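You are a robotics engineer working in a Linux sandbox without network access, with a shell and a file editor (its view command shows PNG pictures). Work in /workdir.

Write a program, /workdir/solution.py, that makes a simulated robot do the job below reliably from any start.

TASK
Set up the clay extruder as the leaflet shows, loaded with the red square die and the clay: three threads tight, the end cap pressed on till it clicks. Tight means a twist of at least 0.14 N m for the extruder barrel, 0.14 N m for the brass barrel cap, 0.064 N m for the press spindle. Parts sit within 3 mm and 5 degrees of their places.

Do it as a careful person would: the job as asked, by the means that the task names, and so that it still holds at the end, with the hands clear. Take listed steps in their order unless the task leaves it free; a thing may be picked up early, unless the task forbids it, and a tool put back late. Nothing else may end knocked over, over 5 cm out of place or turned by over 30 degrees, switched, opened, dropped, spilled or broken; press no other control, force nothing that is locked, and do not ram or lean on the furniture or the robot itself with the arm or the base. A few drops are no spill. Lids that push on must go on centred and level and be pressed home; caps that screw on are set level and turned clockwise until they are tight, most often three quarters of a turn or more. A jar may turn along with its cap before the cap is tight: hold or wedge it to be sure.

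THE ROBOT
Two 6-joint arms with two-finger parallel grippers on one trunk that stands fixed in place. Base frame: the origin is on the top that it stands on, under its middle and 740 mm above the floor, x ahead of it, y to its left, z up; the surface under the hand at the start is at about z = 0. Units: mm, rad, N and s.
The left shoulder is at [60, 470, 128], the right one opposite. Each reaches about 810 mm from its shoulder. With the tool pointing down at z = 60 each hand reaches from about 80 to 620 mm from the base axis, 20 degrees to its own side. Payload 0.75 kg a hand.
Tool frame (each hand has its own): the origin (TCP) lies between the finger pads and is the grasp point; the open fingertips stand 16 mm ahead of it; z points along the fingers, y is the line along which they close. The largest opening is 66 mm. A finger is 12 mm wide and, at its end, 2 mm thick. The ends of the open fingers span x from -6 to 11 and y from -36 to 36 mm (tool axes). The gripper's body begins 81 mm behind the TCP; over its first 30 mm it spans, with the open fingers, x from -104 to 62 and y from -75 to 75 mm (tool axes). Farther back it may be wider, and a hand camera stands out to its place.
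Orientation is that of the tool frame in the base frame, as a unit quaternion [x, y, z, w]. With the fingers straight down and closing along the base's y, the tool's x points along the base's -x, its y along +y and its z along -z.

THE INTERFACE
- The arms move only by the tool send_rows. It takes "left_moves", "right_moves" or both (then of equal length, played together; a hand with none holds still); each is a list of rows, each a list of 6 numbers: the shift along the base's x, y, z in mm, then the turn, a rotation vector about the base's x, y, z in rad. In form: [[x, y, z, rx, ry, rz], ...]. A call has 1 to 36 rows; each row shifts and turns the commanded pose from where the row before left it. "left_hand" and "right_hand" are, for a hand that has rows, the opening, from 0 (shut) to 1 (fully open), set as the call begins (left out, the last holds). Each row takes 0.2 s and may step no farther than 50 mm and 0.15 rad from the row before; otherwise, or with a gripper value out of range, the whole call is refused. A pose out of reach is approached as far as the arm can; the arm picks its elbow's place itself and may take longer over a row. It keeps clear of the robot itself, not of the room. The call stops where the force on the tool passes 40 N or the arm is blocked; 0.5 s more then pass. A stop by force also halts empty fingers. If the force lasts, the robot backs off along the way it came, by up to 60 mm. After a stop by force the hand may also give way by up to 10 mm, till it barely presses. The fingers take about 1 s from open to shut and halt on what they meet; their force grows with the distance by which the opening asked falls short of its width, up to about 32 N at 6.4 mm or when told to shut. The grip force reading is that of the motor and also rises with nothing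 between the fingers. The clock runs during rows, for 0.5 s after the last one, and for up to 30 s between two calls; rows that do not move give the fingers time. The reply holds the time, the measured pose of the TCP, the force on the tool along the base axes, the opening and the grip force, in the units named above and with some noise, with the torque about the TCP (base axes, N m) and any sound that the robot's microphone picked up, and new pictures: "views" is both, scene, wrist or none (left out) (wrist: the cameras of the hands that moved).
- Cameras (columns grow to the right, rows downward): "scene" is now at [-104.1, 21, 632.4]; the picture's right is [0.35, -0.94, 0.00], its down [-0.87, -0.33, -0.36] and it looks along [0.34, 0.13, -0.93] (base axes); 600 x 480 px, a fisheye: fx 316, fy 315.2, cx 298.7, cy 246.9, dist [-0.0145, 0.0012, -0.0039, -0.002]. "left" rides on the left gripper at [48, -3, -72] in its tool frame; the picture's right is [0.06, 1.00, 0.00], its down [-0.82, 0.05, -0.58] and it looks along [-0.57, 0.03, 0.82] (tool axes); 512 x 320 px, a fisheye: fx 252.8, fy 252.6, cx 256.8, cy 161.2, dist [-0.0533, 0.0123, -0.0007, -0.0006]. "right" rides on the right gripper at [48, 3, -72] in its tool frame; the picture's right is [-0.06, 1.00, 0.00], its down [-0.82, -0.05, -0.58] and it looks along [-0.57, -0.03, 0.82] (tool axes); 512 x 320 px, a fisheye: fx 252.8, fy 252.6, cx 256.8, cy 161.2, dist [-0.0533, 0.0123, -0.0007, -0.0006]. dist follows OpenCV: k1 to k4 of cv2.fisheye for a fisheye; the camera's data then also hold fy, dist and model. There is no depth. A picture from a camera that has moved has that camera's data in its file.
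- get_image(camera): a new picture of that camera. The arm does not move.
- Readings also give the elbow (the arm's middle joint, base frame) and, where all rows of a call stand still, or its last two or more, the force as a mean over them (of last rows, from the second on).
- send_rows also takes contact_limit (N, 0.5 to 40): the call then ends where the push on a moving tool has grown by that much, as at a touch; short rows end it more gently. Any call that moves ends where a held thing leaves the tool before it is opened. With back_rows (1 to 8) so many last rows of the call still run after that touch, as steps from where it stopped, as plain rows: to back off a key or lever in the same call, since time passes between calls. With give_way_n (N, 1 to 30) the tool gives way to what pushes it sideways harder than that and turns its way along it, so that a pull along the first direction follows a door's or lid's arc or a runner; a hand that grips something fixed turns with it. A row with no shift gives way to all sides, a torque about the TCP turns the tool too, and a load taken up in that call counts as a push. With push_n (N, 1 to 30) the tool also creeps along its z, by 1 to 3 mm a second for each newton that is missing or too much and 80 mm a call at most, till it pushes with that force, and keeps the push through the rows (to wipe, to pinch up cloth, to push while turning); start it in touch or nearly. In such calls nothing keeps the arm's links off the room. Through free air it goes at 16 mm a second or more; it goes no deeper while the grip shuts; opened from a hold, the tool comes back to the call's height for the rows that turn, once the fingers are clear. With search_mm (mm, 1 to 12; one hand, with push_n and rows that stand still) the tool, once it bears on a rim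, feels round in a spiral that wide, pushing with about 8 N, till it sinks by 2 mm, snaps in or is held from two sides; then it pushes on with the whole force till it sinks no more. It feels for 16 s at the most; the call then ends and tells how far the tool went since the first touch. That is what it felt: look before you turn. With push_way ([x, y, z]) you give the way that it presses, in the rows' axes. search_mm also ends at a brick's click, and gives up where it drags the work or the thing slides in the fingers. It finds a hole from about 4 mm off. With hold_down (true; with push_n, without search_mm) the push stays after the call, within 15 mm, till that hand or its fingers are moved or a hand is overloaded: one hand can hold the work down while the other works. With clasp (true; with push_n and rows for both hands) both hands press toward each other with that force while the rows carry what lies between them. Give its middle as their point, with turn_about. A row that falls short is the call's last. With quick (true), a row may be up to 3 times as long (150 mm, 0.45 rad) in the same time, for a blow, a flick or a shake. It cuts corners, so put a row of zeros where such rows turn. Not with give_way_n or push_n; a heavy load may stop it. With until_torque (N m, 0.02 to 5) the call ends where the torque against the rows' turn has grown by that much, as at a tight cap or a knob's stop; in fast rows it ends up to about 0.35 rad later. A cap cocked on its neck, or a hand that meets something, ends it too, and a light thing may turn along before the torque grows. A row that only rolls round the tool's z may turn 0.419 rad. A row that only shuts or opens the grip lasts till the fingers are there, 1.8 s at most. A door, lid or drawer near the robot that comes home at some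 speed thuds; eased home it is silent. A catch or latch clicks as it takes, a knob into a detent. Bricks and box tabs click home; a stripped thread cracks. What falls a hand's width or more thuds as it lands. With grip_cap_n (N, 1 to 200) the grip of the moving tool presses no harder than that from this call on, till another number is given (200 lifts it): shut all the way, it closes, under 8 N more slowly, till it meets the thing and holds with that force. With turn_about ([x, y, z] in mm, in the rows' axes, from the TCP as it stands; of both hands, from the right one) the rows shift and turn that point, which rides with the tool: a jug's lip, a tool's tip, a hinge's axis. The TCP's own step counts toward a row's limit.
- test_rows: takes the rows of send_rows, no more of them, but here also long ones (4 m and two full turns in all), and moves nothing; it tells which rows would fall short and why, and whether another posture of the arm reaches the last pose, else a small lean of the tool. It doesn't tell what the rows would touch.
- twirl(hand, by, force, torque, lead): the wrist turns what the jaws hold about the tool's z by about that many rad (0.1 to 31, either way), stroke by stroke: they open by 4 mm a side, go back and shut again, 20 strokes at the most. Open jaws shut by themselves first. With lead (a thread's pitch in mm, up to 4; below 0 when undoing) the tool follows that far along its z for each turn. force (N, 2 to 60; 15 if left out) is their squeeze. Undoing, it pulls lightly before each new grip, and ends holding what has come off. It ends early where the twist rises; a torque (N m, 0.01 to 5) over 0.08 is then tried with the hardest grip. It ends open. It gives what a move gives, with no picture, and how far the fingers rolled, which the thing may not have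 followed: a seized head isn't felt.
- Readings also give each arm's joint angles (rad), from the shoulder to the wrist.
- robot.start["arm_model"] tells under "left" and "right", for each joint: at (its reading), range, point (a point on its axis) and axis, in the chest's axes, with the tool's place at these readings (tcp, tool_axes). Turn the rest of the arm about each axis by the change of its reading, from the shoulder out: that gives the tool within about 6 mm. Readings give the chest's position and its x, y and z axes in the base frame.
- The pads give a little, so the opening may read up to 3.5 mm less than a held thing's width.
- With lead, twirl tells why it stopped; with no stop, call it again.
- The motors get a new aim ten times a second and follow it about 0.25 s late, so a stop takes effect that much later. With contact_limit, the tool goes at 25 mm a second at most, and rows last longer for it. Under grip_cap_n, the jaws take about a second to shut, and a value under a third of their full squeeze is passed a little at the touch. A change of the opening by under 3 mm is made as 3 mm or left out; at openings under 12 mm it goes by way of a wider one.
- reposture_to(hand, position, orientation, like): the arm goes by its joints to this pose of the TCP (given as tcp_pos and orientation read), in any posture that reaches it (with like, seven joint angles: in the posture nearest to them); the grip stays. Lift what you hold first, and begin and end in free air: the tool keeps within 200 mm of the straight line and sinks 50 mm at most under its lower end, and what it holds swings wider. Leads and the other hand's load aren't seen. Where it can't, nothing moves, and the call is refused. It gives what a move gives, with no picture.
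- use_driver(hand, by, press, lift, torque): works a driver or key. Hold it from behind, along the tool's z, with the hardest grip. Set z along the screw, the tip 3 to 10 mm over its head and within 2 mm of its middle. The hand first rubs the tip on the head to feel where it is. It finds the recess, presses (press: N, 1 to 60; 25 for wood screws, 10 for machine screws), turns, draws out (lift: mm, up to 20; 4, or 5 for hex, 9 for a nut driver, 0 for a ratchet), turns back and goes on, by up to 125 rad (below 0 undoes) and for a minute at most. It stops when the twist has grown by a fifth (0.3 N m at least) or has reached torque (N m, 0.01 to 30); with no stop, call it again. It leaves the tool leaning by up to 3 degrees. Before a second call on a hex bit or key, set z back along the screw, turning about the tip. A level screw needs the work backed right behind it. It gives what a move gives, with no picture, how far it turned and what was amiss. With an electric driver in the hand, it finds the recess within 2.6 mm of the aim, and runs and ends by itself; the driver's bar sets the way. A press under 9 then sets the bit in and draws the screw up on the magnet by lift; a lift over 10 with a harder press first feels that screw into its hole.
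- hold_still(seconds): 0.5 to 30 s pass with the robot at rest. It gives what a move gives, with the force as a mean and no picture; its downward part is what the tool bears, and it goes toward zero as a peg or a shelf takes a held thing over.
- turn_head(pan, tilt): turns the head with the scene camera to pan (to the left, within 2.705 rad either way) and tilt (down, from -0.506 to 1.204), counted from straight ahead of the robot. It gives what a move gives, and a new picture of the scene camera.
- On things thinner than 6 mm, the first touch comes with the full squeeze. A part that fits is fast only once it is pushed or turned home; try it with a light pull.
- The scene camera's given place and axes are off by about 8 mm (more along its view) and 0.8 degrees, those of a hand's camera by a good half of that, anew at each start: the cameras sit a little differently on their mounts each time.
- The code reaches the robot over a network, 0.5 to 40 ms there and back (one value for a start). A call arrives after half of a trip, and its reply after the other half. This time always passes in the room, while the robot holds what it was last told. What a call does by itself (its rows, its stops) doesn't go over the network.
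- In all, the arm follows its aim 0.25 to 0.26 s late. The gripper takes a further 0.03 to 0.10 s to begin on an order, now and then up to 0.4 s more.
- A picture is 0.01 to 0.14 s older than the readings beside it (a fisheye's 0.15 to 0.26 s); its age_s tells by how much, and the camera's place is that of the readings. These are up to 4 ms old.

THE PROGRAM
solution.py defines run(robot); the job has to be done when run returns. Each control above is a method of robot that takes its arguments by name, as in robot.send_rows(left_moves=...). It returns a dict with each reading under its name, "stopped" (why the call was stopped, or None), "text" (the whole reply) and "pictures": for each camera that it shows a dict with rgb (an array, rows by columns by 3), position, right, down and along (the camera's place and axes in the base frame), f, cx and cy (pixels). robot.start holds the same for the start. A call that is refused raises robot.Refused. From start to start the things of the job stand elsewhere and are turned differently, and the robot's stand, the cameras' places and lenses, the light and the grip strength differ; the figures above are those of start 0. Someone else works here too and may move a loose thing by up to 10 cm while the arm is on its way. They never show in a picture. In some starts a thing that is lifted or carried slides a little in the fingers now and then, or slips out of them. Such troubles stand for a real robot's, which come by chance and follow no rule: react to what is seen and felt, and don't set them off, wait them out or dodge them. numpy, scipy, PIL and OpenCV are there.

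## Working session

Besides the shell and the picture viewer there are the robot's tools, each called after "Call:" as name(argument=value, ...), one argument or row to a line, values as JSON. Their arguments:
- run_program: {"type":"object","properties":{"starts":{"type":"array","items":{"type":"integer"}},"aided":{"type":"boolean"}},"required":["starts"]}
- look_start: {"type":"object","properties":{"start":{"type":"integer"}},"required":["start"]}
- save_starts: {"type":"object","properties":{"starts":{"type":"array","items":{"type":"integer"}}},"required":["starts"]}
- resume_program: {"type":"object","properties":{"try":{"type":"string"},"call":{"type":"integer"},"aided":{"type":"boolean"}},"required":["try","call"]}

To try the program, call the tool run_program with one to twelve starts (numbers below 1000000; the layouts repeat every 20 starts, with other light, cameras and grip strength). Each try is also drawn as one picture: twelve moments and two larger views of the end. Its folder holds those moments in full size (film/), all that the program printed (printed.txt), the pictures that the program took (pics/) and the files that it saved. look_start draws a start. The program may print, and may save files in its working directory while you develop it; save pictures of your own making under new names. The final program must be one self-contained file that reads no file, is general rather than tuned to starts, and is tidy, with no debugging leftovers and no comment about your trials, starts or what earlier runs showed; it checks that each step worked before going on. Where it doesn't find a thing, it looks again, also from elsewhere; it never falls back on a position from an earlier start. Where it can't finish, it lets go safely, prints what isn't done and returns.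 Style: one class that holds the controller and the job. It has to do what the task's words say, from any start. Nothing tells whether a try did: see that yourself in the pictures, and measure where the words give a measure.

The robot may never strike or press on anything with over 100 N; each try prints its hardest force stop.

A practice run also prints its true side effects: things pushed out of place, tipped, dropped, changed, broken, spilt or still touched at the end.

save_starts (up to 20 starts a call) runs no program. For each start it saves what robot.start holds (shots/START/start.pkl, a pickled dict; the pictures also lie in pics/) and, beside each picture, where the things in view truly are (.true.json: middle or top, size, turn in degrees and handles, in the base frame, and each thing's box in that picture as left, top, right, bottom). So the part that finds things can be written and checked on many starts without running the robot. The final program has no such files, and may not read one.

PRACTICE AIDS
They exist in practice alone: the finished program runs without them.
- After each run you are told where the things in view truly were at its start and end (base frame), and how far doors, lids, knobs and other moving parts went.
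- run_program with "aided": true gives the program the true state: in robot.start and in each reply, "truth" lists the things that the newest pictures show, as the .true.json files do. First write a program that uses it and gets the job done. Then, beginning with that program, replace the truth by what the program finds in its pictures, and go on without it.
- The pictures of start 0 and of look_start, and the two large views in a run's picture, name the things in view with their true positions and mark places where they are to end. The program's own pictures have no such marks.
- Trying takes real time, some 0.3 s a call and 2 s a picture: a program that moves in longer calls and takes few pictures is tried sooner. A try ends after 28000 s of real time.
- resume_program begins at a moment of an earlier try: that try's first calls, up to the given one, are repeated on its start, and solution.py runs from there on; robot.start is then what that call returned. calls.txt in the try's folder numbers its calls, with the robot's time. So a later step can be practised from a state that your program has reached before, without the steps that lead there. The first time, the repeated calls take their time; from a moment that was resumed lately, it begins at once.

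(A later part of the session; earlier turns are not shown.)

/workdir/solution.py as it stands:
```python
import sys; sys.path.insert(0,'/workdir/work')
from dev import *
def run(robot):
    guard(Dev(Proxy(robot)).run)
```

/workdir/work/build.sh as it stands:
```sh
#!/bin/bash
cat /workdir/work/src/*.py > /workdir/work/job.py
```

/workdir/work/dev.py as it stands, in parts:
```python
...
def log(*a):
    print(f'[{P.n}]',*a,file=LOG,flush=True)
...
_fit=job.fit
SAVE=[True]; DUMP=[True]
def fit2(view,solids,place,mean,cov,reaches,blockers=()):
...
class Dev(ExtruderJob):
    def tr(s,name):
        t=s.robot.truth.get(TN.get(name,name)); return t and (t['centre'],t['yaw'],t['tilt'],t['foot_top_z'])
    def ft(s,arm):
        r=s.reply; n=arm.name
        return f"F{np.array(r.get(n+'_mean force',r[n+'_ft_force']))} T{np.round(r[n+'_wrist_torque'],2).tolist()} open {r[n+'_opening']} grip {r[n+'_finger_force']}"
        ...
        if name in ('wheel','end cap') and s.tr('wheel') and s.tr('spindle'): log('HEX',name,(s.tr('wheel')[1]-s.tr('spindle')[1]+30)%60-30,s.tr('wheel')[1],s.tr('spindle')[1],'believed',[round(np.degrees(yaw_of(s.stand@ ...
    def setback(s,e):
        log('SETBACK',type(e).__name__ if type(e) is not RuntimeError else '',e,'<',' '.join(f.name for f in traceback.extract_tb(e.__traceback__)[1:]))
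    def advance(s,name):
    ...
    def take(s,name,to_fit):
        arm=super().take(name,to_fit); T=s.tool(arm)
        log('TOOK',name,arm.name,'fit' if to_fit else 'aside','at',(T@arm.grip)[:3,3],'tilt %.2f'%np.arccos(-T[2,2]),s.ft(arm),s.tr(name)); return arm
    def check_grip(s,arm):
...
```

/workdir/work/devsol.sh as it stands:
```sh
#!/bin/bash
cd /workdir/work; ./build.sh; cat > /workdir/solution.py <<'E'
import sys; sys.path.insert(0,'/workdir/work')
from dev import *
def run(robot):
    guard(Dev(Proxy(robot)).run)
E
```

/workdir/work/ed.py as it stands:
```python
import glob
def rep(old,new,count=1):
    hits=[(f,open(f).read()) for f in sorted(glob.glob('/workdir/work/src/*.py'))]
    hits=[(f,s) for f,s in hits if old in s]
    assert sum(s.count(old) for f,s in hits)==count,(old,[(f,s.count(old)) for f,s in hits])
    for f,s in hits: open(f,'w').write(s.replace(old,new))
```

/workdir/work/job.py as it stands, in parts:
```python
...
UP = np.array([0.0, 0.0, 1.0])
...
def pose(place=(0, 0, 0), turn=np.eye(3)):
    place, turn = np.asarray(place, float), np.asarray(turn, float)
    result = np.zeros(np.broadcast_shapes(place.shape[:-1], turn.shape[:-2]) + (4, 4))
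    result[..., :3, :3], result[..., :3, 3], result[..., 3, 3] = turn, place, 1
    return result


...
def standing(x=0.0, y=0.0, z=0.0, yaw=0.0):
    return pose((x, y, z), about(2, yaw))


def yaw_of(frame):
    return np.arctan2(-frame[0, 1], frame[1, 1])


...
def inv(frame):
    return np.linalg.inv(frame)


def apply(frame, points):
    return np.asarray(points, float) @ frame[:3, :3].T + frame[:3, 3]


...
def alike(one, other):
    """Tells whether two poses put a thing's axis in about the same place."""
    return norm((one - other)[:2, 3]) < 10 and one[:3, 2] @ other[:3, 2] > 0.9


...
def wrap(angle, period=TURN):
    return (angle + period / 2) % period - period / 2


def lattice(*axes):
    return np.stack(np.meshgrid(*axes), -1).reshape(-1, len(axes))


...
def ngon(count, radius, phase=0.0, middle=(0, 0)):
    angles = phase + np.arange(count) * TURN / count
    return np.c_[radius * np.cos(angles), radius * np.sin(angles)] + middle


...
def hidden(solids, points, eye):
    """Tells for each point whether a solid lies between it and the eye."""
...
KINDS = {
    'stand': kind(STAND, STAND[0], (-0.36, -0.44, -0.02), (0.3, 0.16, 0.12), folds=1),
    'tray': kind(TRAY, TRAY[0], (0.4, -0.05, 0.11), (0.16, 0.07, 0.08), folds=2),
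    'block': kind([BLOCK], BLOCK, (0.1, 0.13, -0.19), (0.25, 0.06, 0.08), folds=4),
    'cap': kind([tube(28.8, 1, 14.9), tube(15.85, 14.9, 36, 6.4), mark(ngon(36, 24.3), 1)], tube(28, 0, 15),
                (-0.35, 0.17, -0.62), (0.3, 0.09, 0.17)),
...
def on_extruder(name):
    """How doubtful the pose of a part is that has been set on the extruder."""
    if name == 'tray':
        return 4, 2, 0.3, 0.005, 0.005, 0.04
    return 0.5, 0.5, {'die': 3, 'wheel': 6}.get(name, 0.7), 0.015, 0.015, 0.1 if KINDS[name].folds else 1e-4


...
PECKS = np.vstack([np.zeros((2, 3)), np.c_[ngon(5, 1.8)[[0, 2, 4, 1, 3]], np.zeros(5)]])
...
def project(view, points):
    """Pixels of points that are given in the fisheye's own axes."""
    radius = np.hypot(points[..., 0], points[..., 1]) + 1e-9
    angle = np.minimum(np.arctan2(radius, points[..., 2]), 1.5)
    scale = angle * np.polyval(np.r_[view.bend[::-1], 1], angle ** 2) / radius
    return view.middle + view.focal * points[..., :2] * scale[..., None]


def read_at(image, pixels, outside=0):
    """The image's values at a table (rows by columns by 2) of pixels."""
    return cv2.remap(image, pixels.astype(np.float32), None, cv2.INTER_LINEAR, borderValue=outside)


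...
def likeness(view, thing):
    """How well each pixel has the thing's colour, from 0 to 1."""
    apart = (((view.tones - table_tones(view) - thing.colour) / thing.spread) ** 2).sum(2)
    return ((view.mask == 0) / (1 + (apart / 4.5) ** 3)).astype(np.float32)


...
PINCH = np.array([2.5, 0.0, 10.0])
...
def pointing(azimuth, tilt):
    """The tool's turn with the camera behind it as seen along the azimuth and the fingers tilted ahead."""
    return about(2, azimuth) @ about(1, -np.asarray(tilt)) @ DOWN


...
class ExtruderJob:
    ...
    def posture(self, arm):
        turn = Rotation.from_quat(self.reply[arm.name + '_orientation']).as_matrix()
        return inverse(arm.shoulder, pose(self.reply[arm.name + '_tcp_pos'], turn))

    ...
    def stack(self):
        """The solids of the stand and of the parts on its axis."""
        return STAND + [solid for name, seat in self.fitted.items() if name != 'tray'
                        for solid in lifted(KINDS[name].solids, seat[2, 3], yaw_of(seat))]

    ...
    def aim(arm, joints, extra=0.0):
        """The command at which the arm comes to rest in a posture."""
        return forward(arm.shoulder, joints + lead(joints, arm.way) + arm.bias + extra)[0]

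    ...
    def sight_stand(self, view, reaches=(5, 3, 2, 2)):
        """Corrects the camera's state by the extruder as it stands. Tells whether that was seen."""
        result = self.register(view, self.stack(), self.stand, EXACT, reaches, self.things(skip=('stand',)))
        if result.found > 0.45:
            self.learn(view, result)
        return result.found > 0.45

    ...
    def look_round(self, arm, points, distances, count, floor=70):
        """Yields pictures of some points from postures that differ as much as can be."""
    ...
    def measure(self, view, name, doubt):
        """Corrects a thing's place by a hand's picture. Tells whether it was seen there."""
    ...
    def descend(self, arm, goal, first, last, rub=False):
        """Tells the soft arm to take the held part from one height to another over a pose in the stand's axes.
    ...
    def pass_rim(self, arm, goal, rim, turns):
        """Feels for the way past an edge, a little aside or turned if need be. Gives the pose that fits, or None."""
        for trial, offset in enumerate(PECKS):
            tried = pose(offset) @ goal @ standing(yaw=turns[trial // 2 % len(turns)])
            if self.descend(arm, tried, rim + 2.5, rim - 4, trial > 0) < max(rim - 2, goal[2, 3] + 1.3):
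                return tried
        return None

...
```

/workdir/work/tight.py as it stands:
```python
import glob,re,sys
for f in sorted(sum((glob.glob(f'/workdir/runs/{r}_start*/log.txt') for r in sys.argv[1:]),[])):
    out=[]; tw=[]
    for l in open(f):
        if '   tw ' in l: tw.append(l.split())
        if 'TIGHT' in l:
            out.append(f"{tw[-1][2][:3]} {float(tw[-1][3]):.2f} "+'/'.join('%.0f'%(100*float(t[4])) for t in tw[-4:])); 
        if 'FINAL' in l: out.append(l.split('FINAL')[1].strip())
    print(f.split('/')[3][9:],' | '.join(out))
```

```bash
cd /workdir/work && cat > e18.py <<'E'
from ed import rep
rep("""        \"\"\"Tells a die or clay that was lost from its empty seat, whose edges look alike, by the colour of its top.\"\"\"
        if name not in self.upset or name not in ('die', 'clay'):
            return True
        points = apply(inv(self.stand) @ self.places[name], np.c_[ngon(12, 12.5), np.full(12, KINDS[name].height)])
        camera = inv(self.stand) @ view.camera(view.eye.state)
        like = read_at(likeness(view, KINDS[name]), project(view, apply(inv(camera), points))[None])[0]
        free = ~hidden(self.stack(), points, camera[:3, 3])
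        return (like[free] > 0.1).sum() > 0.7 * free.sum()
""","""        \"\"\"Tells the tray, or a die or clay that was lost, by its colour from its empty seat, whose edges look alike.\"\"\"
        if name != 'tray' and not (name in self.upset and name in ('die', 'clay')):
            return True
        top = lattice((-55, -45, -35, 35, 45, 55), (-12, 0, 12)) if name == 'tray' else ngon(12, 12.5)
        points = apply(inv(self.stand) @ self.places[name], np.c_[top, np.full(len(top), KINDS[name].height)])
        camera = inv(self.stand) @ view.camera(view.eye.state)
        pixels, free = project(view, apply(inv(camera), points))[None], ~hidden(self.stack(), points, camera[:3, 3])
        if name == 'tray':
            return (read_at(likeness(view, KINDS['stand']), pixels)[0, free] > 0.3).sum() < 0.2 * free.sum()
        return (read_at(likeness(view, KINDS[name]), pixels)[0, free] > 0.1).sum() > 0.7 * free.sum()
""")
rep("""            arm.command = self.aim(arm, self.posture(arm))
        return stopped
""","""            arm.command = self.aim(arm, self.posture(arm))
            if arm.held is not None and 'left the tool' in stopped:
                raise RuntimeError(f'the {arm.held} has slipped out of the fingers')
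        return stopped
""")
rep("""    def inspect(self, arm, name):""","""    def sight_hexagon(self, arm):
        \"\"\"Measures the turn of the spindle on the extruder from several sides, since its hexagon is small.\"\"\"
        seen = [self.places['spindle']]
        for view in self.look_round(arm, [apply(seen[0], 72 * UP)], (110, 125, 140, 160), 4):
            if self.sight_stand(view) and self.measure(view, 'spindle', on_extruder('spindle')):
                seen.append(self.places['spindle'])
        yaws = np.array([yaw_of(where) for where in seen])
        apart = wrap(6 * (yaws - yaws[:, None])) / 6
        middlemost = abs(apart).sum(1).argmin()
        self.places['spindle'] = seen[middlemost] @ standing(yaw=np.median(apart[middlemost]))
        self.trace3(arm, yaws)

    def inspect(self, arm, name):""")
rep("""            raise RuntimeError(f'the {name} is not seen on the extruder')
""","""            raise RuntimeError(f'the {name} is not seen on the extruder')
        if name == 'spindle' and name in self.fastened:
            self.sight_hexagon(view.eye)
""")
E
python e18.py; cat final.sh; python - <<'E'
s=open('/workdir/work/dev.py').read()
s=s.replace("    def setback(s,e):\n        log(","""    def trace3(s,arm,yaws):
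        t=s.tr('spindle'); z=(t[1] if t else 0)+30
        log('YAWS',(np.degrees(yaws)-z+30)%60-30,'final %.1f'%((np.degrees(yaw_of(s.places['spindle']))-z+30)%60-30))
    def setback(s,e):
        log(""",1)
s=s.replace("'tilt %.2f'%np.arccos(-T[2,2]),s.ft(arm)","'tilt %.2f'%np.arccos(-T[2,2]),'yaw %.0f'%np.degrees(yaw_of(T@arm.grip)),s.ft(arm)")
open('/workdir/work/dev.py','w').write(s)
E
```

```text
#!/bin/bash
# writes the self-contained program
cd /workdir/work; ./build.sh; grep -v 'self\.trace2\?(' job.py > /workdir/solution.py; awk 'length>120{print FILENAME": "FNR" too long"}' /workdir/solution.py
```

```bash
cd /workdir/work && sed -i "s/self\\\\.trace2\\\\?(/self\\\\.trace[23]\\\\?(/" final.sh && cat final.sh && sed -i 's/^SAVE=\[True\]; DUMP=\[True\]/SAVE=[False]; DUMP=[True]/' dev.py && ./devsol.sh && python -c "import job"
```

```text
#!/bin/bash
# writes the self-contained program
cd /workdir/work; ./build.sh; grep -v 'self\.trace[23]\?(' job.py > /workdir/solution.py; awk 'length>120{print FILENAME": "FNR" too long"}' /workdir/solution.py
```

Call:
run_program(
  starts=[252,253,254,255,256,257,258,259],
  aided=true,
)

```text
start 252: the program ran to its end; ended at 1094 s after 568 calls; force stops 0; side effects: none; picture: runs/044_start252/film.png
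truly, at the start (base frame, mm): catch tray middle [199.0, 175.0, 9.0], turned -89.0 degrees; square die middle [-26.0, 134.0, 9.0], turned -45.0 degrees; terracotta clay roll middle [368.0, 217.0, 25.0], turned 88.0 degrees; piston middle [334.0, -210.0, 16.0], turned 96.0 degrees; hand wheel middle [382.0, -100.0, 7.0], turned -177.0 degrees; extruder barrel middle [73.0, 98.0, 44.0], turned 97.0 degrees; brass barrel cap middle [40.0, -250.0, 18.0], turned 80.0 degrees; press spindle middle [185.0, -84.0, 51.0], turned -102.0 degrees; end cap middle [191.0, -329.0, 8.0], turned -41.0 degrees; leaflet middle [503.0, 179.0, 133.0], turned -88.0 degrees; spindle block middle [185.0, -84.0, 16.0], turned -102.0 degrees; round die middle [150.0, 280.0, 9.0], turned -90.0 degrees
truly, at the end (base frame, mm): catch tray middle [220.0, 79.0, 17.0], turned -90.0 degrees; hand wheel middle [250.0, 80.0, 235.0], turned -144.0 degrees; extruder barrel middle [250.0, 80.0, 104.0], turned -158.0 degrees; brass barrel cap middle [250.0, 80.0, 157.0], turned -10.0 degrees; press spindle middle [250.0, 80.0, 207.0], turned -24.0 degrees; end cap middle [250.0, 80.0, 250.0], turned -91.0 degrees; triangle die middle [150.0, 420.0, 9.0], turned -90.0 degrees; round die middle [150.0, 280.0, 9.0], turned -90.0 degrees; leaflet middle [503.0, 179.0, 133.0], turned -88.0 degrees; spindle block middle [185.0, -84.0, 16.0], turned -102.0 degrees; celadon glaze jar middle [610.0, 580.0, 43.0], turned -110.0 degrees
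The extruder is set up.

start 253: the program ran to its end; ended at 1029 s after 528 calls; force stops 0; side effects: none; picture: runs/044_start253/film.png
truly, at the start (base frame, mm): catch tray middle [201.0, 178.0, 9.0], turned -71.0 degrees; square die middle [338.0, 277.0, 9.0], turned -174.0 degrees; terracotta clay roll middle [404.0, 461.0, 25.0], turned -6.0 degrees; piston middle [110.0, 263.0, 16.0], turned -22.0 degrees; hand wheel middle [238.0, -273.0, 7.0], turned 18.0 degrees; extruder barrel middle [301.0, 371.0, 44.0], turned 155.0 degrees; brass barrel cap middle [107.0, -174.0, 18.0], turned 24.0 degrees; press spindle middle [345.0, -30.0, 51.0], turned -114.0 degrees; end cap middle [285.0, -104.0, 8.0], turned -154.0 degrees; spindle block middle [345.0, -30.0, 16.0], turned -114.0 degrees; round die middle [200.0, 280.0, 9.0], turned -90.0 degrees; leaflet middle [566.0, 76.0, 133.0], turned -87.0 degrees; triangle die middle [200.0, 420.0, 9.0], turned -90.0 degrees
truly, at the end (base frame, mm): catch tray middle [270.0, 79.0, 17.0], turned 90.0 degrees; hand wheel middle [300.0, 80.0, 235.0], turned 52.0 degrees; extruder barrel middle [300.0, 80.0, 104.0], turned -165.0 degrees; brass barrel cap middle [300.0, 80.0, 157.0], turned 120.0 degrees; press spindle middle [300.0, 80.0, 207.0], turned -70.0 degrees; end cap middle [300.0, 80.0, 250.0], turned -149.0 degrees; triangle die middle [200.0, 420.0, 9.0], turned -90.0 degrees; round die middle [200.0, 280.0, 9.0], turned -90.0 degrees; leaflet middle [566.0, 76.0, 133.0], turned -87.0 degrees; celadon glaze jar middle [660.0, 580.0, 43.0], turned -110.0 degrees; spindle block middle [345.0, -30.0, 16.0], turned -114.0 degrees
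The extruder is set up.

start 254: the program ran to its end; ended at 1125 s after 601 calls; force stops 0; side effects: none; picture: runs/044_start254/film.png
truly, at the start (base frame, mm): catch tray middle [427.0, 250.0, 9.0], turned -118.0 degrees; square die middle [310.0, 288.0, 9.0], turned 111.0 degrees; terracotta clay roll middle [88.0, 303.0, 25.0], turned -44.0 degrees; piston middle [132.0, 144.0, 16.0], turned -58.0 degrees; hand wheel middle [278.0, -322.0, 7.0], turned -15.0 degrees; extruder barrel middle [468.0, 75.0, 44.0], turned -144.0 degrees; brass barrel cap middle [433.0, -257.0, 18.0], turned 149.0 degrees; press spindle middle [400.0, -46.0, 51.0], turned -97.0 degrees; end cap middle [315.0, -9.0, 8.0], turned 141.0 degrees; spindle block middle [400.0, -46.0, 16.0], turned -97.0 degrees; round die middle [250.0, 280.0, 9.0], turned -90.0 degrees; leaflet middle [630.0, 66.0, 133.0], turned -93.0 degrees; triangle die middle [250.0, 420.0, 9.0], turned -90.0 degrees
truly, at the end (base frame, mm): catch tray middle [320.0, 79.0, 17.0], turned -90.0 degrees; hand wheel middle [350.0, 80.0, 235.0], turned 76.0 degrees; extruder barrel middle [350.0, 80.0, 104.0], turned -79.0 degrees; brass barrel cap middle [350.0, 80.0, 157.0], turned -34.0 degrees; press spindle middle [350.0, 80.0, 207.0], turned -43.0 degrees; end cap middle [350.0, 80.0, 250.0], turned 77.0 degrees; triangle die middle [250.0, 420.0, 9.0], turned -90.0 degrees; round die middle [250.0, 280.0, 9.0], turned -90.0 degrees; spindle block middle [399.0, -46.0, 16.0], turned -97.0 degrees
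The extruder is set up.

start 255: the program ran to its end; ended at 1098 s after 575 calls; force stops 0; side effects: none; picture: runs/044_start255/film.png
truly, at the start (base frame, mm): catch tray middle [378.0, 391.0, 9.0], turned 99.0 degrees; square die middle [232.0, -94.0, 9.0], turned 53.0 degrees; terracotta clay roll middle [268.0, 257.0, 25.0], turned -159.0 degrees; piston middle [382.0, 109.0, 16.0], turned 4.0 degrees; hand wheel middle [253.0, -252.0, 7.0], turned -5.0 degrees; extruder barrel middle [-24.0, 122.0, 44.0], turned -60.0 degrees; brass barrel cap middle [278.0, 150.0, 18.0], turned -42.0 degrees; press spindle middle [372.0, -97.0, 51.0], turned -87.0 degrees; end cap middle [146.0, -39.0, 8.0], turned 58.0 degrees; spindle block middle [372.0, -97.0, 16.0], turned -87.0 degrees; leaflet middle [560.0, 61.0, 133.0], turned -91.0 degrees; round die middle [200.0, 230.0, 9.0], turned -90.0 degrees; triangle die middle [200.0, 370.0, 9.0], turned -90.0 degrees
truly, at the end (base frame, mm): catch tray middle [270.0, 29.0, 17.0], turned 90.0 degrees; hand wheel middle [300.0, 31.0, 235.0], turned -31.0 degrees; extruder barrel middle [300.0, 30.0, 104.0], turned 105.0 degrees; brass barrel cap middle [300.0, 30.0, 157.0], turned 2.0 degrees; press spindle middle [300.0, 30.0, 207.0], turned -32.0 degrees; end cap middle [300.0, 30.0, 250.0], turned 88.0 degrees; triangle die middle [200.0, 370.0, 9.0], turned -90.0 degrees; round die middle [200.0, 230.0, 9.0], turned -90.0 degrees; spindle block middle [372.0, -97.0, 16.0], turned -87.0 degrees
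The extruder is set up.

start 256: the program ran to its end; ended at 1125 s after 604 calls; force stops 0; side effects: none; picture: runs/044_start256/film.png
truly, at the start (base frame, mm): catch tray middle [132.0, -1.0, 9.0], turned -6.0 degrees; square die middle [498.0, 105.0, 9.0], turned -171.0 degrees; terracotta clay roll middle [320.0, 211.0, 25.0], turned -53.0 degrees; piston middle [339.0, -371.0, 16.0], turned -75.0 degrees; hand wheel middle [258.0, -234.0, 7.0], turned 161.0 degrees; extruder barrel middle [443.0, 241.0, 44.0], turned 93.0 degrees; brass barrel cap middle [158.0, -266.0, 18.0], turned -102.0 degrees; press spindle middle [263.0, -125.0, 51.0], turned -99.0 degrees; end cap middle [206.0, 47.0, 8.0], turned 148.0 degrees; round die middle [250.0, 180.0, 9.0], turned -90.0 degrees; spindle block middle [263.0, -125.0, 16.0], turned -99.0 degrees; leaflet middle [644.0, -73.0, 133.0], turned -88.0 degrees; triangle die middle [250.0, 320.0, 9.0], turned -90.0 degrees
truly, at the end (base frame, mm): catch tray middle [320.0, -21.0, 17.0], turned 90.0 degrees; terracotta clay roll middle [351.0, -19.0, 103.0], turned -64.0 degrees; piston middle [350.0, -20.0, 144.0], turned -45.0 degrees; hand wheel middle [350.0, -20.0, 235.0], turned 167.0 degrees; extruder barrel middle [350.0, -20.0, 104.0], turned 80.0 degrees; brass barrel cap middle [350.0, -20.0, 157.0], turned -68.0 degrees; press spindle middle [350.0, -20.0, 207.0], turned -73.0 degrees; end cap middle [350.0, -20.0, 250.0], turned 133.0 degrees; triangle die middle [250.0, 320.0, 9.0], turned -90.0 degrees; round die middle [250.0, 180.0, 9.0], turned -90.0 degrees; spindle block middle [263.0, -125.0, 16.0], turned -99.0 degrees
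The extruder is set up.

start 257: the program ran to its end; ended at 1130 s after 603 calls; force stops 0; side effects: none; picture: runs/044_start257/film.png
truly, at the start (base frame, mm): catch tray middle [328.0, 171.0, 9.0], turned 88.0 degrees; square die middle [126.0, 319.0, 9.0], turned 9.0 degrees; terracotta clay roll middle [189.0, 236.0, 25.0], turned -87.0 degrees; piston middle [437.0, 39.0, 16.0], turned 4.0 degrees; hand wheel middle [405.0, -325.0, 7.0], turned 58.0 degrees; extruder barrel middle [448.0, 362.0, 44.0], turned 23.0 degrees; brass barrel cap middle [163.0, -255.0, 18.0], turned 155.0 degrees; press spindle middle [256.0, -25.0, 51.0], turned -92.0 degrees; end cap middle [422.0, -246.0, 8.0], turned -175.0 degrees; spindle block middle [256.0, -25.0, 16.0], turned -92.0 degrees; leaflet middle [600.0, 90.0, 133.0], turned -88.0 degrees; round die middle [250.0, 280.0, 9.0], turned -90.0 degrees
truly, at the end (base frame, mm): catch tray middle [320.0, 80.0, 17.0], turned 91.0 degrees; hand wheel middle [350.0, 80.0, 235.0], turned 165.0 degrees; extruder barrel middle [350.0, 80.0, 104.0], turned 63.0 degrees; brass barrel cap middle [350.0, 80.0, 157.0], turned -91.0 degrees; press spindle middle [350.0, 80.0, 207.0], turned -15.0 degrees; end cap middle [350.0, 80.0, 250.0], turned -91.0 degrees; triangle die middle [250.0, 420.0, 9.0], turned -90.0 degrees; round die middle [250.0, 280.0, 9.0], turned -90.0 degrees; spindle block middle [256.0, -25.0, 16.0], turned -92.0 degrees
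The extruder is set up.

start 258: the program ran to its end; ended at 1169 s after 621 calls; force stops 0; side effects: none; picture: runs/044_start258/film.png
truly, at the start (base frame, mm): catch tray middle [183.0, 89.0, 9.0], turned -5.0 degrees; square die middle [150.0, 237.0, 9.0], turned 116.0 degrees; terracotta clay roll middle [446.0, 230.0, 25.0], turned -147.0 degrees; piston middle [136.0, -119.0, 16.0], turned 165.0 degrees; hand wheel middle [478.0, -119.0, 7.0], turned 112.0 degrees; extruder barrel middle [407.0, 352.0, 44.0], turned 38.0 degrees; brass barrel cap middle [291.0, -167.0, 18.0], turned 80.0 degrees; press spindle middle [378.0, -64.0, 51.0], turned -109.0 degrees; end cap middle [254.0, -300.0, 8.0], turned 96.0 degrees; spindle block middle [378.0, -64.0, 16.0], turned -109.0 degrees; round die middle [250.0, 280.0, 9.0], turned -90.0 degrees; leaflet middle [629.0, 69.0, 133.0], turned -90.0 degrees; triangle die middle [250.0, 420.0, 9.0], turned -90.0 degrees
truly, at the end (base frame, mm): catch tray middle [320.0, 79.0, 17.0], turned 90.0 degrees; hand wheel middle [350.0, 80.0, 235.0], turned -176.0 degrees; extruder barrel middle [350.0, 80.0, 104.0], turned 75.0 degrees; brass barrel cap middle [350.0, 80.0, 157.0], turned -129.0 degrees; press spindle middle [350.0, 80.0, 207.0], turned -57.0 degrees; end cap middle [350.0, 80.0, 250.0], turned 144.0 degrees; triangle die middle [250.0, 420.0, 9.0], turned -90.0 degrees; round die middle [250.0, 280.0, 9.0], turned -90.0 degrees; spindle block middle [377.0, -64.0, 16.0], turned -109.0 degrees
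The extruder is set up.

start 259: the program ran to its end; ended at 1286 s after 690 calls; force stops 0; side effects: none; picture: runs/044_start259/film.png
truly, at the start (base frame, mm): catch tray middle [322.0, 140.0, 9.0], turned -87.0 degrees; square die middle [198.0, 87.0, 9.0], turned 42.0 degrees; terracotta clay roll middle [158.0, 308.0, 25.0], turned 118.0 degrees; piston middle [90.0, -156.0, 16.0], turned 155.0 degrees; hand wheel middle [317.0, -225.0, 7.0], turned 105.0 degrees; extruder barrel middle [434.0, 191.0, 44.0], turned 1.0 degrees; brass barrel cap middle [177.0, -18.0, 18.0], turned -144.0 degrees; press spindle middle [370.0, -86.0, 51.0], turned -119.0 degrees; end cap middle [135.0, -322.0, 8.0], turned -20.0 degrees; spindle block middle [370.0, -86.0, 16.0], turned -119.0 degrees; round die middle [250.0, 230.0, 9.0], turned -90.0 degrees; triangle die middle [250.0, 370.0, 9.0], turned -90.0 degrees; leaflet middle [624.0, -76.0, 133.0], turned -80.0 degrees
truly, at the end (base frame, mm): catch tray middle [320.0, 29.0, 17.0], turned -90.0 degrees; hand wheel middle [350.0, 30.0, 235.0], turned 144.0 degrees; extruder barrel middle [350.0, 30.0, 104.0], turned -41.0 degrees; brass barrel cap middle [350.0, 30.0, 157.0], turned -75.0 degrees; press spindle middle [350.0, 30.0, 207.0], turned -85.0 degrees; end cap middle [350.0, 30.0, 250.0], turned 73.0 degrees; triangle die middle [250.0, 370.0, 9.0], turned -90.0 degrees; round die middle [250.0, 230.0, 9.0], turned -90.0 degrees; spindle block middle [368.0, -88.0, 16.0], turned -119.0 degrees
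The extruder is set up.
```

```bash
cd /workdir/work; grep -E "YAWS|HEX end" /workdir/runs/044_start*/log.txt | sed -E 's/ believed.*//; s/ +/ /g' | cut -c24-120; grep -E "TOOK wheel" /workdir/runs/044_start*/log.txt | sed -E 's/.*start([0-9]+).*yaw (-?[0-9]+).*\], (-?[0-9.]+), [0-9]+, \[.*/\1 \2 \3/' | awk '{d=(($2-$3)%180+270)%180-90; print $1,d}' | tr '\n' ';'; N=14 ./sb 044; python tight.py 044 | tail -12; grep -h "INSPECT die" /workdir/runs/044_start*/log.txt | sed -E 's/ stand.*//; s/ +/ /g'
```

```text
252/log.txt:[497] YAWS [-3.9 3.9 4.6 0.1 2.3] final 2.3
252/log.txt:[563] HEX end cap 0.0 -144.0 -24.0
253/log.txt:[429] YAWS [3.2 3.5 6.9 2.7 2.1] final 3.2
253/log.txt:[523] HEX end cap 2.0 52.0 -70.0
254/log.txt:[476] YAWS [-1.1 -1.9 -1.1 4.5 3. ] final -1.1
254/log.txt:[596] HEX end cap -1.0 76.0 -43.0
255/log.txt:[492] YAWS [-1.4 -0. -5.3 4.8 0.2] final -0.0
255/log.txt:[570] HEX end cap 1.0 -31.0 -32.0
256/log.txt:[532] YAWS [ 0.2 -2.1 2.3 -2.2 2.3] final 0.2
256/log.txt:[599] HEX end cap 0.0 167.0 -73.0
257/log.txt:[482] YAWS [ 2.6 2.6 -2.4 -0.2 0.5] final 0.5
257/log.txt:[598] HEX end cap 0.0 165.0 -15.0
258/log.txt:[494] YAWS [-3.5 -0.3 1.2 0.9 0.6] final 0.6
258/log.txt:[616] HEX end cap 1.0 -176.0 -57.0
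259/log.txt:[595] YAWS [-0.4 -1.4 2.9 0.3 0.3] final 0.3
259/log.txt:[679] HEX end cap -11.0 144.0 -85.0
252 0;253 2;253 1;254 1;254 0;255 -1;256 0;257 0;257 0;258 0;258 1;259 0;== 252
== 253
== 254
[573] the end cap does not go in < adv deliver install
== 255
== 256
== 257
== 258
[262] the cap is not where it was < adv pick take examine
== 259
[168] the barrel has slipped out of the fingers < adv deliver bring carry hover travel glide follow follow send
252 bar 3.03 19/26/27/25 | cap 3.10 26/30/30/31 | spi 4.03 13/12/7/33 | die 69 yaw 3 tilt 0 age 568
253 bar 3.00 20/23/30/38 | cap 3.05 28/15/12/54 | spi 4.04 10/18/16/20 | die 69 yaw 180 tilt 0 age 528
254 bar 3.00 19/27/27/29 | cap 3.05 23/26/25/38 | spi 4.06 11/23/20/19 | die 69 yaw 89 tilt 0 age 601
255 bar 3.02 23/26/28/74 | cap 3.07 20/23/28/48 | spi 4.04 14/20/9/31 | die 69 yaw 90 tilt 0 age 575
256 bar 3.07 28/24/25/68 | cap 3.04 26/26/25/60 | spi 4.05 13/29/23/19 | die 69 yaw -179 tilt 0 age 604
257 bar 3.04 23/26/27/30 | cap 3.00 24/23/25/58 | spi 4.05 13/18/16/29 | die 69 yaw 0 tilt 0 age 603
258 bar 2.99 18/28/29/30 | cap 3.05 21/22/26/47 | spi 4.03 11/14/21/31 | die 69 yaw 90 tilt 0 age 267
259 bar 3.05 19/26/27/36 | cap 3.04 23/17/10/55 | spi 4.05 15/16/30/45 | die 69 yaw 91 tilt 0 age 684
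[137] INSPECT die [ 0.7 -0.3 1.6] [-0.4 1.3 2.4] truth ([250.0, 80.0, 69.0], 3.0, 0, [60.0, 78.0])
[106] INSPECT die [0.1 0.2 3.5] [-0.3 -0.1 0. ] truth ([300.0, 79.0, 69.0], 180.0, 0, [60.0, 78.0])
[103] INSPECT die [-0.8 -0. 1.3] [-0.6 -0.9 0.7] truth ([349.0, 80.0, 69.0], 90.0, 0, [60.0, 78.0])
[119] INSPECT die [-0.5 -0. 3.3] [ 0.6 -0.6 -1.5] truth ([300.0, 31.0, 69.0], 90.0, 0, [60.0, 78.0])
[111] INSPECT die [0.3 0.6 2.7] [-0.8 -0.5 -0.2] truth ([351.0, -20.0, 69.0], -180.0, 0, [60.0, 78.0])
[102] INSPECT die [-0.2 0.4 2.1] [-0.9 -0.8 -6.7] truth ([350.0, 80.0, 69.0], -7.0, 0, [60.0, 78.0])
[128] INSPECT die [-0.1 0.2 3. ] [-0.6 -0.6 1. ] truth ([351.0, 79.0, 69.0], 0.0, 0, [60.0, 78.0])
[108] INSPECT die [-0.7 -0.3 1.8] [-0.2 -0.7 -0. ] truth ([349.0, 80.0, 69.0], 90.0, 0, [60.0, 78.0])
[150] INSPECT die [0.1 0.4 3. ] [-0.9 0.5 0.9] truth ([350.0, 29.0, 69.0], 91.0, 0, [60.0, 78.0])
```

```bash
cd /workdir/work && grep -A14 -E "TOOK wheel" /workdir/runs/044_start259/log.txt | head -0; awk -F'[][]' '$2>=610 && $2<=640' /workdir/runs/044_start259/log.txt | grep -v " fit " | sed -E 's/ +/ /g' | cut -c1-150 | tail -24; awk -F'[][]' '$2>=562 && $2<=574' /workdir/runs/044_start254/log.txt | grep -v "sight_stand" | sed -E 's/ +/ /g' | cut -c1-150
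```

```text
[618] go r carry 3 at [363.9 28.1 280.8] err [2.5 0.5 0.7] dq [ -5 -14 27 5 14 -8]
[619] GRIP wheel est-true [11. -1.5 1.3] lean 0.1 true 0 at [ 2.4 0.5 259.3]
[620] go r settle 3 at [361.9 27.6 280.3] err [0.2 0. 0.2] dq [ 1 -1 4 -4 2 1]
[621] GRIP wheel est-true [12. -1. 1.8] lean 0.6 true 1 at [ 0.3 -0. 258.8]
[622] go r lower 3 at [361. 28.3 274.1] err [-0.4 0.7 -1.1] dq [ 1 0 -5 -1 -5 2]
[623] go r settle 3 at [360.3 27.2 273.9] err [-1. -0.4 0.1] dq [ 0 2 -2 3 2 3]
[624] go r settle 3 at [361. 27.4 275.4] err [-0.3 -0.2 1. ] dq [ 1 -2 7 -3 7 -2]
[625] go r descend 7 at [361.1 28. 273.3] err [-0.3 0.5 4.6] dq [ 1 2 9 -2 2 6]
[626] go r descend 18 at [362.5 27.5 268.4] err [ 1.1 -0.1 -0.3] dq [-3 -8 13 5 10 -4]
[627] go r descend 7 at [361.2 28.2 265.4] err [-0.1 0.6 5.8] dq [ 2 4 8 -2 -1 0]
[628] go r descend 18 at [361.3 28.4 265.5] err [-0. 0.8 5.8] dq [ 1 7 3 -1 -8 4]
[629] go r descend 18 at [362.3 28.6 265.8] err [-1.7 1.3 6.1] dq [ 1 3 12 7 3 -1]
[630] go r descend 18 at [361.2 28.2 265.8] err [ 0.6 -0.2 6.2] dq [-2 8 3 2 -5 -3]
[631] go r descend 18 at [359.9 27.3 259.1] err [-1.3 0.9 -0.5] dq [ 2 6 -13 2 -13 -1]
[632] go r descend 11 at [359.8 27. 253. ] err [-0.8 -1.1 7.3] dq [ 0 16 -7 0 -8 -1]
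[633] go r descend 18 at [360. 27.4 251.7] err [-0.7 -0.7 6. ] dq [ 0 7 7 3 6 -2]
[633] LOWER wheel True 12 [ -0.7 -0.5 230.1] lean 0 F[-5. -7.3 6.4] T[-0.12, 0.11, -0.01] open 56.7 grip 23.8 ([350.0, 31.0, 235.0], 143.0, 1, [228.0,
[634] go r relax 1 at [359.9 27.4 251.6] err [-0.1 -0. -0.1] dq [ 1 2 -4 -2 -3 1]
[636] go r rise 5 at [361.1 29.9 286.8] err [ 0.5 1. -1.1] dq [ 0 2 -8 0 -11 2]
[637] go r travel 8 at [324.5 -37.3 269. ] err [-0.8 -2. -2.1] dq [ 0 1 -5 -1 7 5]
[638] INSPECT wheel [ 0.2 -0.3 0.3] [ -0.5 0.1 -11.6] truth ([350.0, 30.0, 235.0], 144.0, 0, [228.0, 242.0]) stand [362.6 30. ]
[638] HEX wheel -11.0 144.0 -85.0 believed [65]
[638] CHECKPOINT 638
[638] ADVANCE end cap t 1209.1
[562] go l travel 30 at [345.2 70.9 319. ] err [ 0. -4.7 7.3] dq [ -9 -42 93 8 58 -11]
[563] fit 563_1 guess found 0.91 merit 0.73 moved [ 0.7 0.2 -0.7] [-0. 0.1 0. ]
[563] fit 563_2 guess found 0.91 merit 0.75 moved [ 0.5 0.2 -0.7] [-0.3 0.6 0.1]
[563] GRIP end cap est-true [-5.3 -4.2 0.6] lean 0.5 true 0 at [ 0.4 -4.6 293.8]
[564] go l carry 6 at [344.2 73.6 283.8] err [-0.9 -2. 0.6] dq [-4 -6 11 -1 6 -9]
[565] fit 565_1 guess found 0.85 merit 0.62 moved [ 0.3 0.1 -0.4] [-0. 0.2 -0. ]
[565] fit 565_2 guess found 0.91 merit 0.75 moved [-1.1 -0.4 0.7] [-0.8 2. 0. ]
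[565] GRIP end cap est-true [-5.9 -4.2 0.1] lean 2.2 true 0 at [ -1.4 -1.5 259.4]
[566] go l settle 1 at [346.3 75.5 281.8] err [2.1 0.1 0.2] dq [ 3 -8 13 3 9 5]
[567] fit 567_1 guess found 0.94 merit 0.75 moved [-0.7 -0.2 0.7] [-0. -0.1 0. ]
[567] fit 567_2 guess found 0.92 merit 0.76 moved [-0.7 -0.2 0.7] [-0.1 -0.3 0. ]
[567] GRIP end cap est-true [-5.4 -3.8 0.1] lean 0.2 true 2 at [ 1.4 -0.2 257.3]
[568] go l lower 2 at [344.3 74.5 280. ] err [-0.6 -1.4 1.9] dq [-3 -6 16 -1 11 0]
[569] go l settle 3 at [344.2 75.4 280.1] err [-0.7 -0.3 0.3] dq [-2 0 1 2 1 -2]
[570] go l descend 7 at [345.4 74.5 275.6] err [ 0.5 -1.3 4. ] dq [ 1 3 7 -5 -4 1]
[571] go l descend 18 at [345.9 74.7 272.8] err [ 1. -1.2 1.2] dq [-1 -5 10 4 3 -1]
[572] go l descend 8 at [345.2 75.9 268.7] err [0.3 0.1 3.6] dq [ 1 5 3 -2 -2 0]
[573] fit 573_1 guess found 0.59 merit 0.44 moved [-0.9 -0.4 0.3] [ 0. 0.1 -0. ]
[573] fit 573_2 guess found 0.82 merit 0.72 moved [-2.9 -1. 1.4] [-3.4 9.1 0.9]
[573] SLID end cap [-2.3 -0.8 0.8] [-3.4 9.1 0.9] ([350.0, 79.0, 252.0], 74.0, 7, [243.0, 261.0])
[573] GRIP end cap est-true [-5.1 -2.7 0.7] lean 9.1 true 7 at [ -1.2 1.7 245.1]
[573] LOWER end cap False 6 [ -1.2 1.7 245.1] lean 9 F[ 2.9 -3.8 3.5] T[0.12, 0.06, 0.01] open 18.8 grip 22.4 ([350.0, 79.0, 252.0], 74.0, 7, [243.0, 
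[573] SETBACK the end cap does not go in < advance advance deliver install
[574] go l relax 1 at [345.1 76. 269. ] err [-0. 0.1 0.1] dq [0 0 0 0 0 0]
```

```bash
cd /workdir/work && cat > e19.py <<'E'
from ed import rep
rep("""        \"\"\"Feels for the way past an edge, a little aside or turned if need be. Gives the pose that fits, or None.\"\"\"
        for trial, offset in enumerate(PECKS):
            tried = pose(offset) @ goal @ standing(yaw=turns[trial // 2 % len(turns)])
            if self.descend(arm, tried, rim + 2.5, rim - 4, trial > 0) < max(rim - 2, goal[2, 3] + 1.3):
                return tried
        return None
""","""        \"\"\"Feels for the way past an edge, a little aside and at last turned if need be. Tells whether it found one.\"\"\"
        tries = [pose(offset) @ goal for offset in PECKS] + [goal @ standing(yaw=turn) for turn in turns]
        return any(self.descend(arm, tried, rim + 2.5, rim - 4, trial > 0) < max(rim - 2, goal[2, 3] + 1.3)
                   for trial, tried in enumerate(tries))
""")
rep("""            passed = self.pass_rim(arm, goal, rim, (0,) if rim == rims[0] else (0, 0.3, -0.3, 0))
            if passed is None and rim > rest + 4:
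                return False
            goal = goal if passed is None else pose(goal[:3, 3], passed[:3, :3])
""","""            if not self.pass_rim(arm, goal, rim, () if rim == rims[0] else (0.25, -0.25, 0.5)) and rim > rest + 4:
                return False
""")
E
python e19.py; ./final.sh; python -c "
import ast,sys
s=open('/workdir/solution.py').read(); ast.parse(s); print(len(s.split('\n')))"; grep -n "trace" /workdir/solution.py; sed -n 1,40p /workdir/solution.py; python -m pyflakes /workdir/solution.py 2>&1 | head
```

```text
/workdir/solution.py: 425 too long
2028
"""Sets up the clay extruder as its leaflet shows.

The head camera finds the stand and the parts. Each hand then calibrates itself on the stand, picks a
part under its own camera, measures how the part lies in the fingers and fits it with a gentle push.
Units are mm, rad, N and s; a pose is a 4 x 4 matrix.
"""
from functools import partial
from itertools import chain
from types import SimpleNamespace as Record

import cv2
import numpy as np
from numpy.linalg import norm
from scipy.spatial.transform import Rotation

TURN = 2 * np.pi
UP = np.array([0.0, 0.0, 1.0])


# ---------------------------------------------------------------- poses

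def pose(place=(0, 0, 0), turn=np.eye(3)):
    place, turn = np.asarray(place, float), np.asarray(turn, float)
    result = np.zeros(np.broadcast_shapes(place.shape[:-1], turn.shape[:-2]) + (4, 4))
    result[..., :3, :3], result[..., :3, 3], result[..., 3, 3] = turn, place, 1
    return result


def about(axis, angle):
    """The rotation (or many of them) about axis 0, 1 or 2."""
    angle = np.asarray(angle, float)
    i, j = (axis + 1) % 3, (axis + 2) % 3
    result = np.zeros(angle.shape + (3, 3))
    result[..., axis, axis] = 1
    result[..., i, i] = result[..., j, j] = np.cos(angle)
    result[..., j, i], result[..., i, j] = np.sin(angle), -np.sin(angle)
    return result


def standing(x=0.0, y=0.0, z=0.0, yaw=0.0):
python3.13: No module named pyflakes
```

```bash
cd /workdir/work && cat > e20.py <<'E'
from ed import rep
rep("""    return inv(lying) @ pose(apply(lying, height * UP) + above * UP, pointing(azimuths, tilts)) @ pose(-PINCH - 2.5 * UP)
""","""    pinches = pose(apply(lying, height * UP) + above * UP, pointing(azimuths, tilts))
    return inv(lying) @ pinches @ pose(-PINCH - 2.5 * UP)
""")
E
python e20.py; ./final.sh; cp /workdir/solution.py final_v3.py; cp -r src src_old10
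```

```text
(no output)
```

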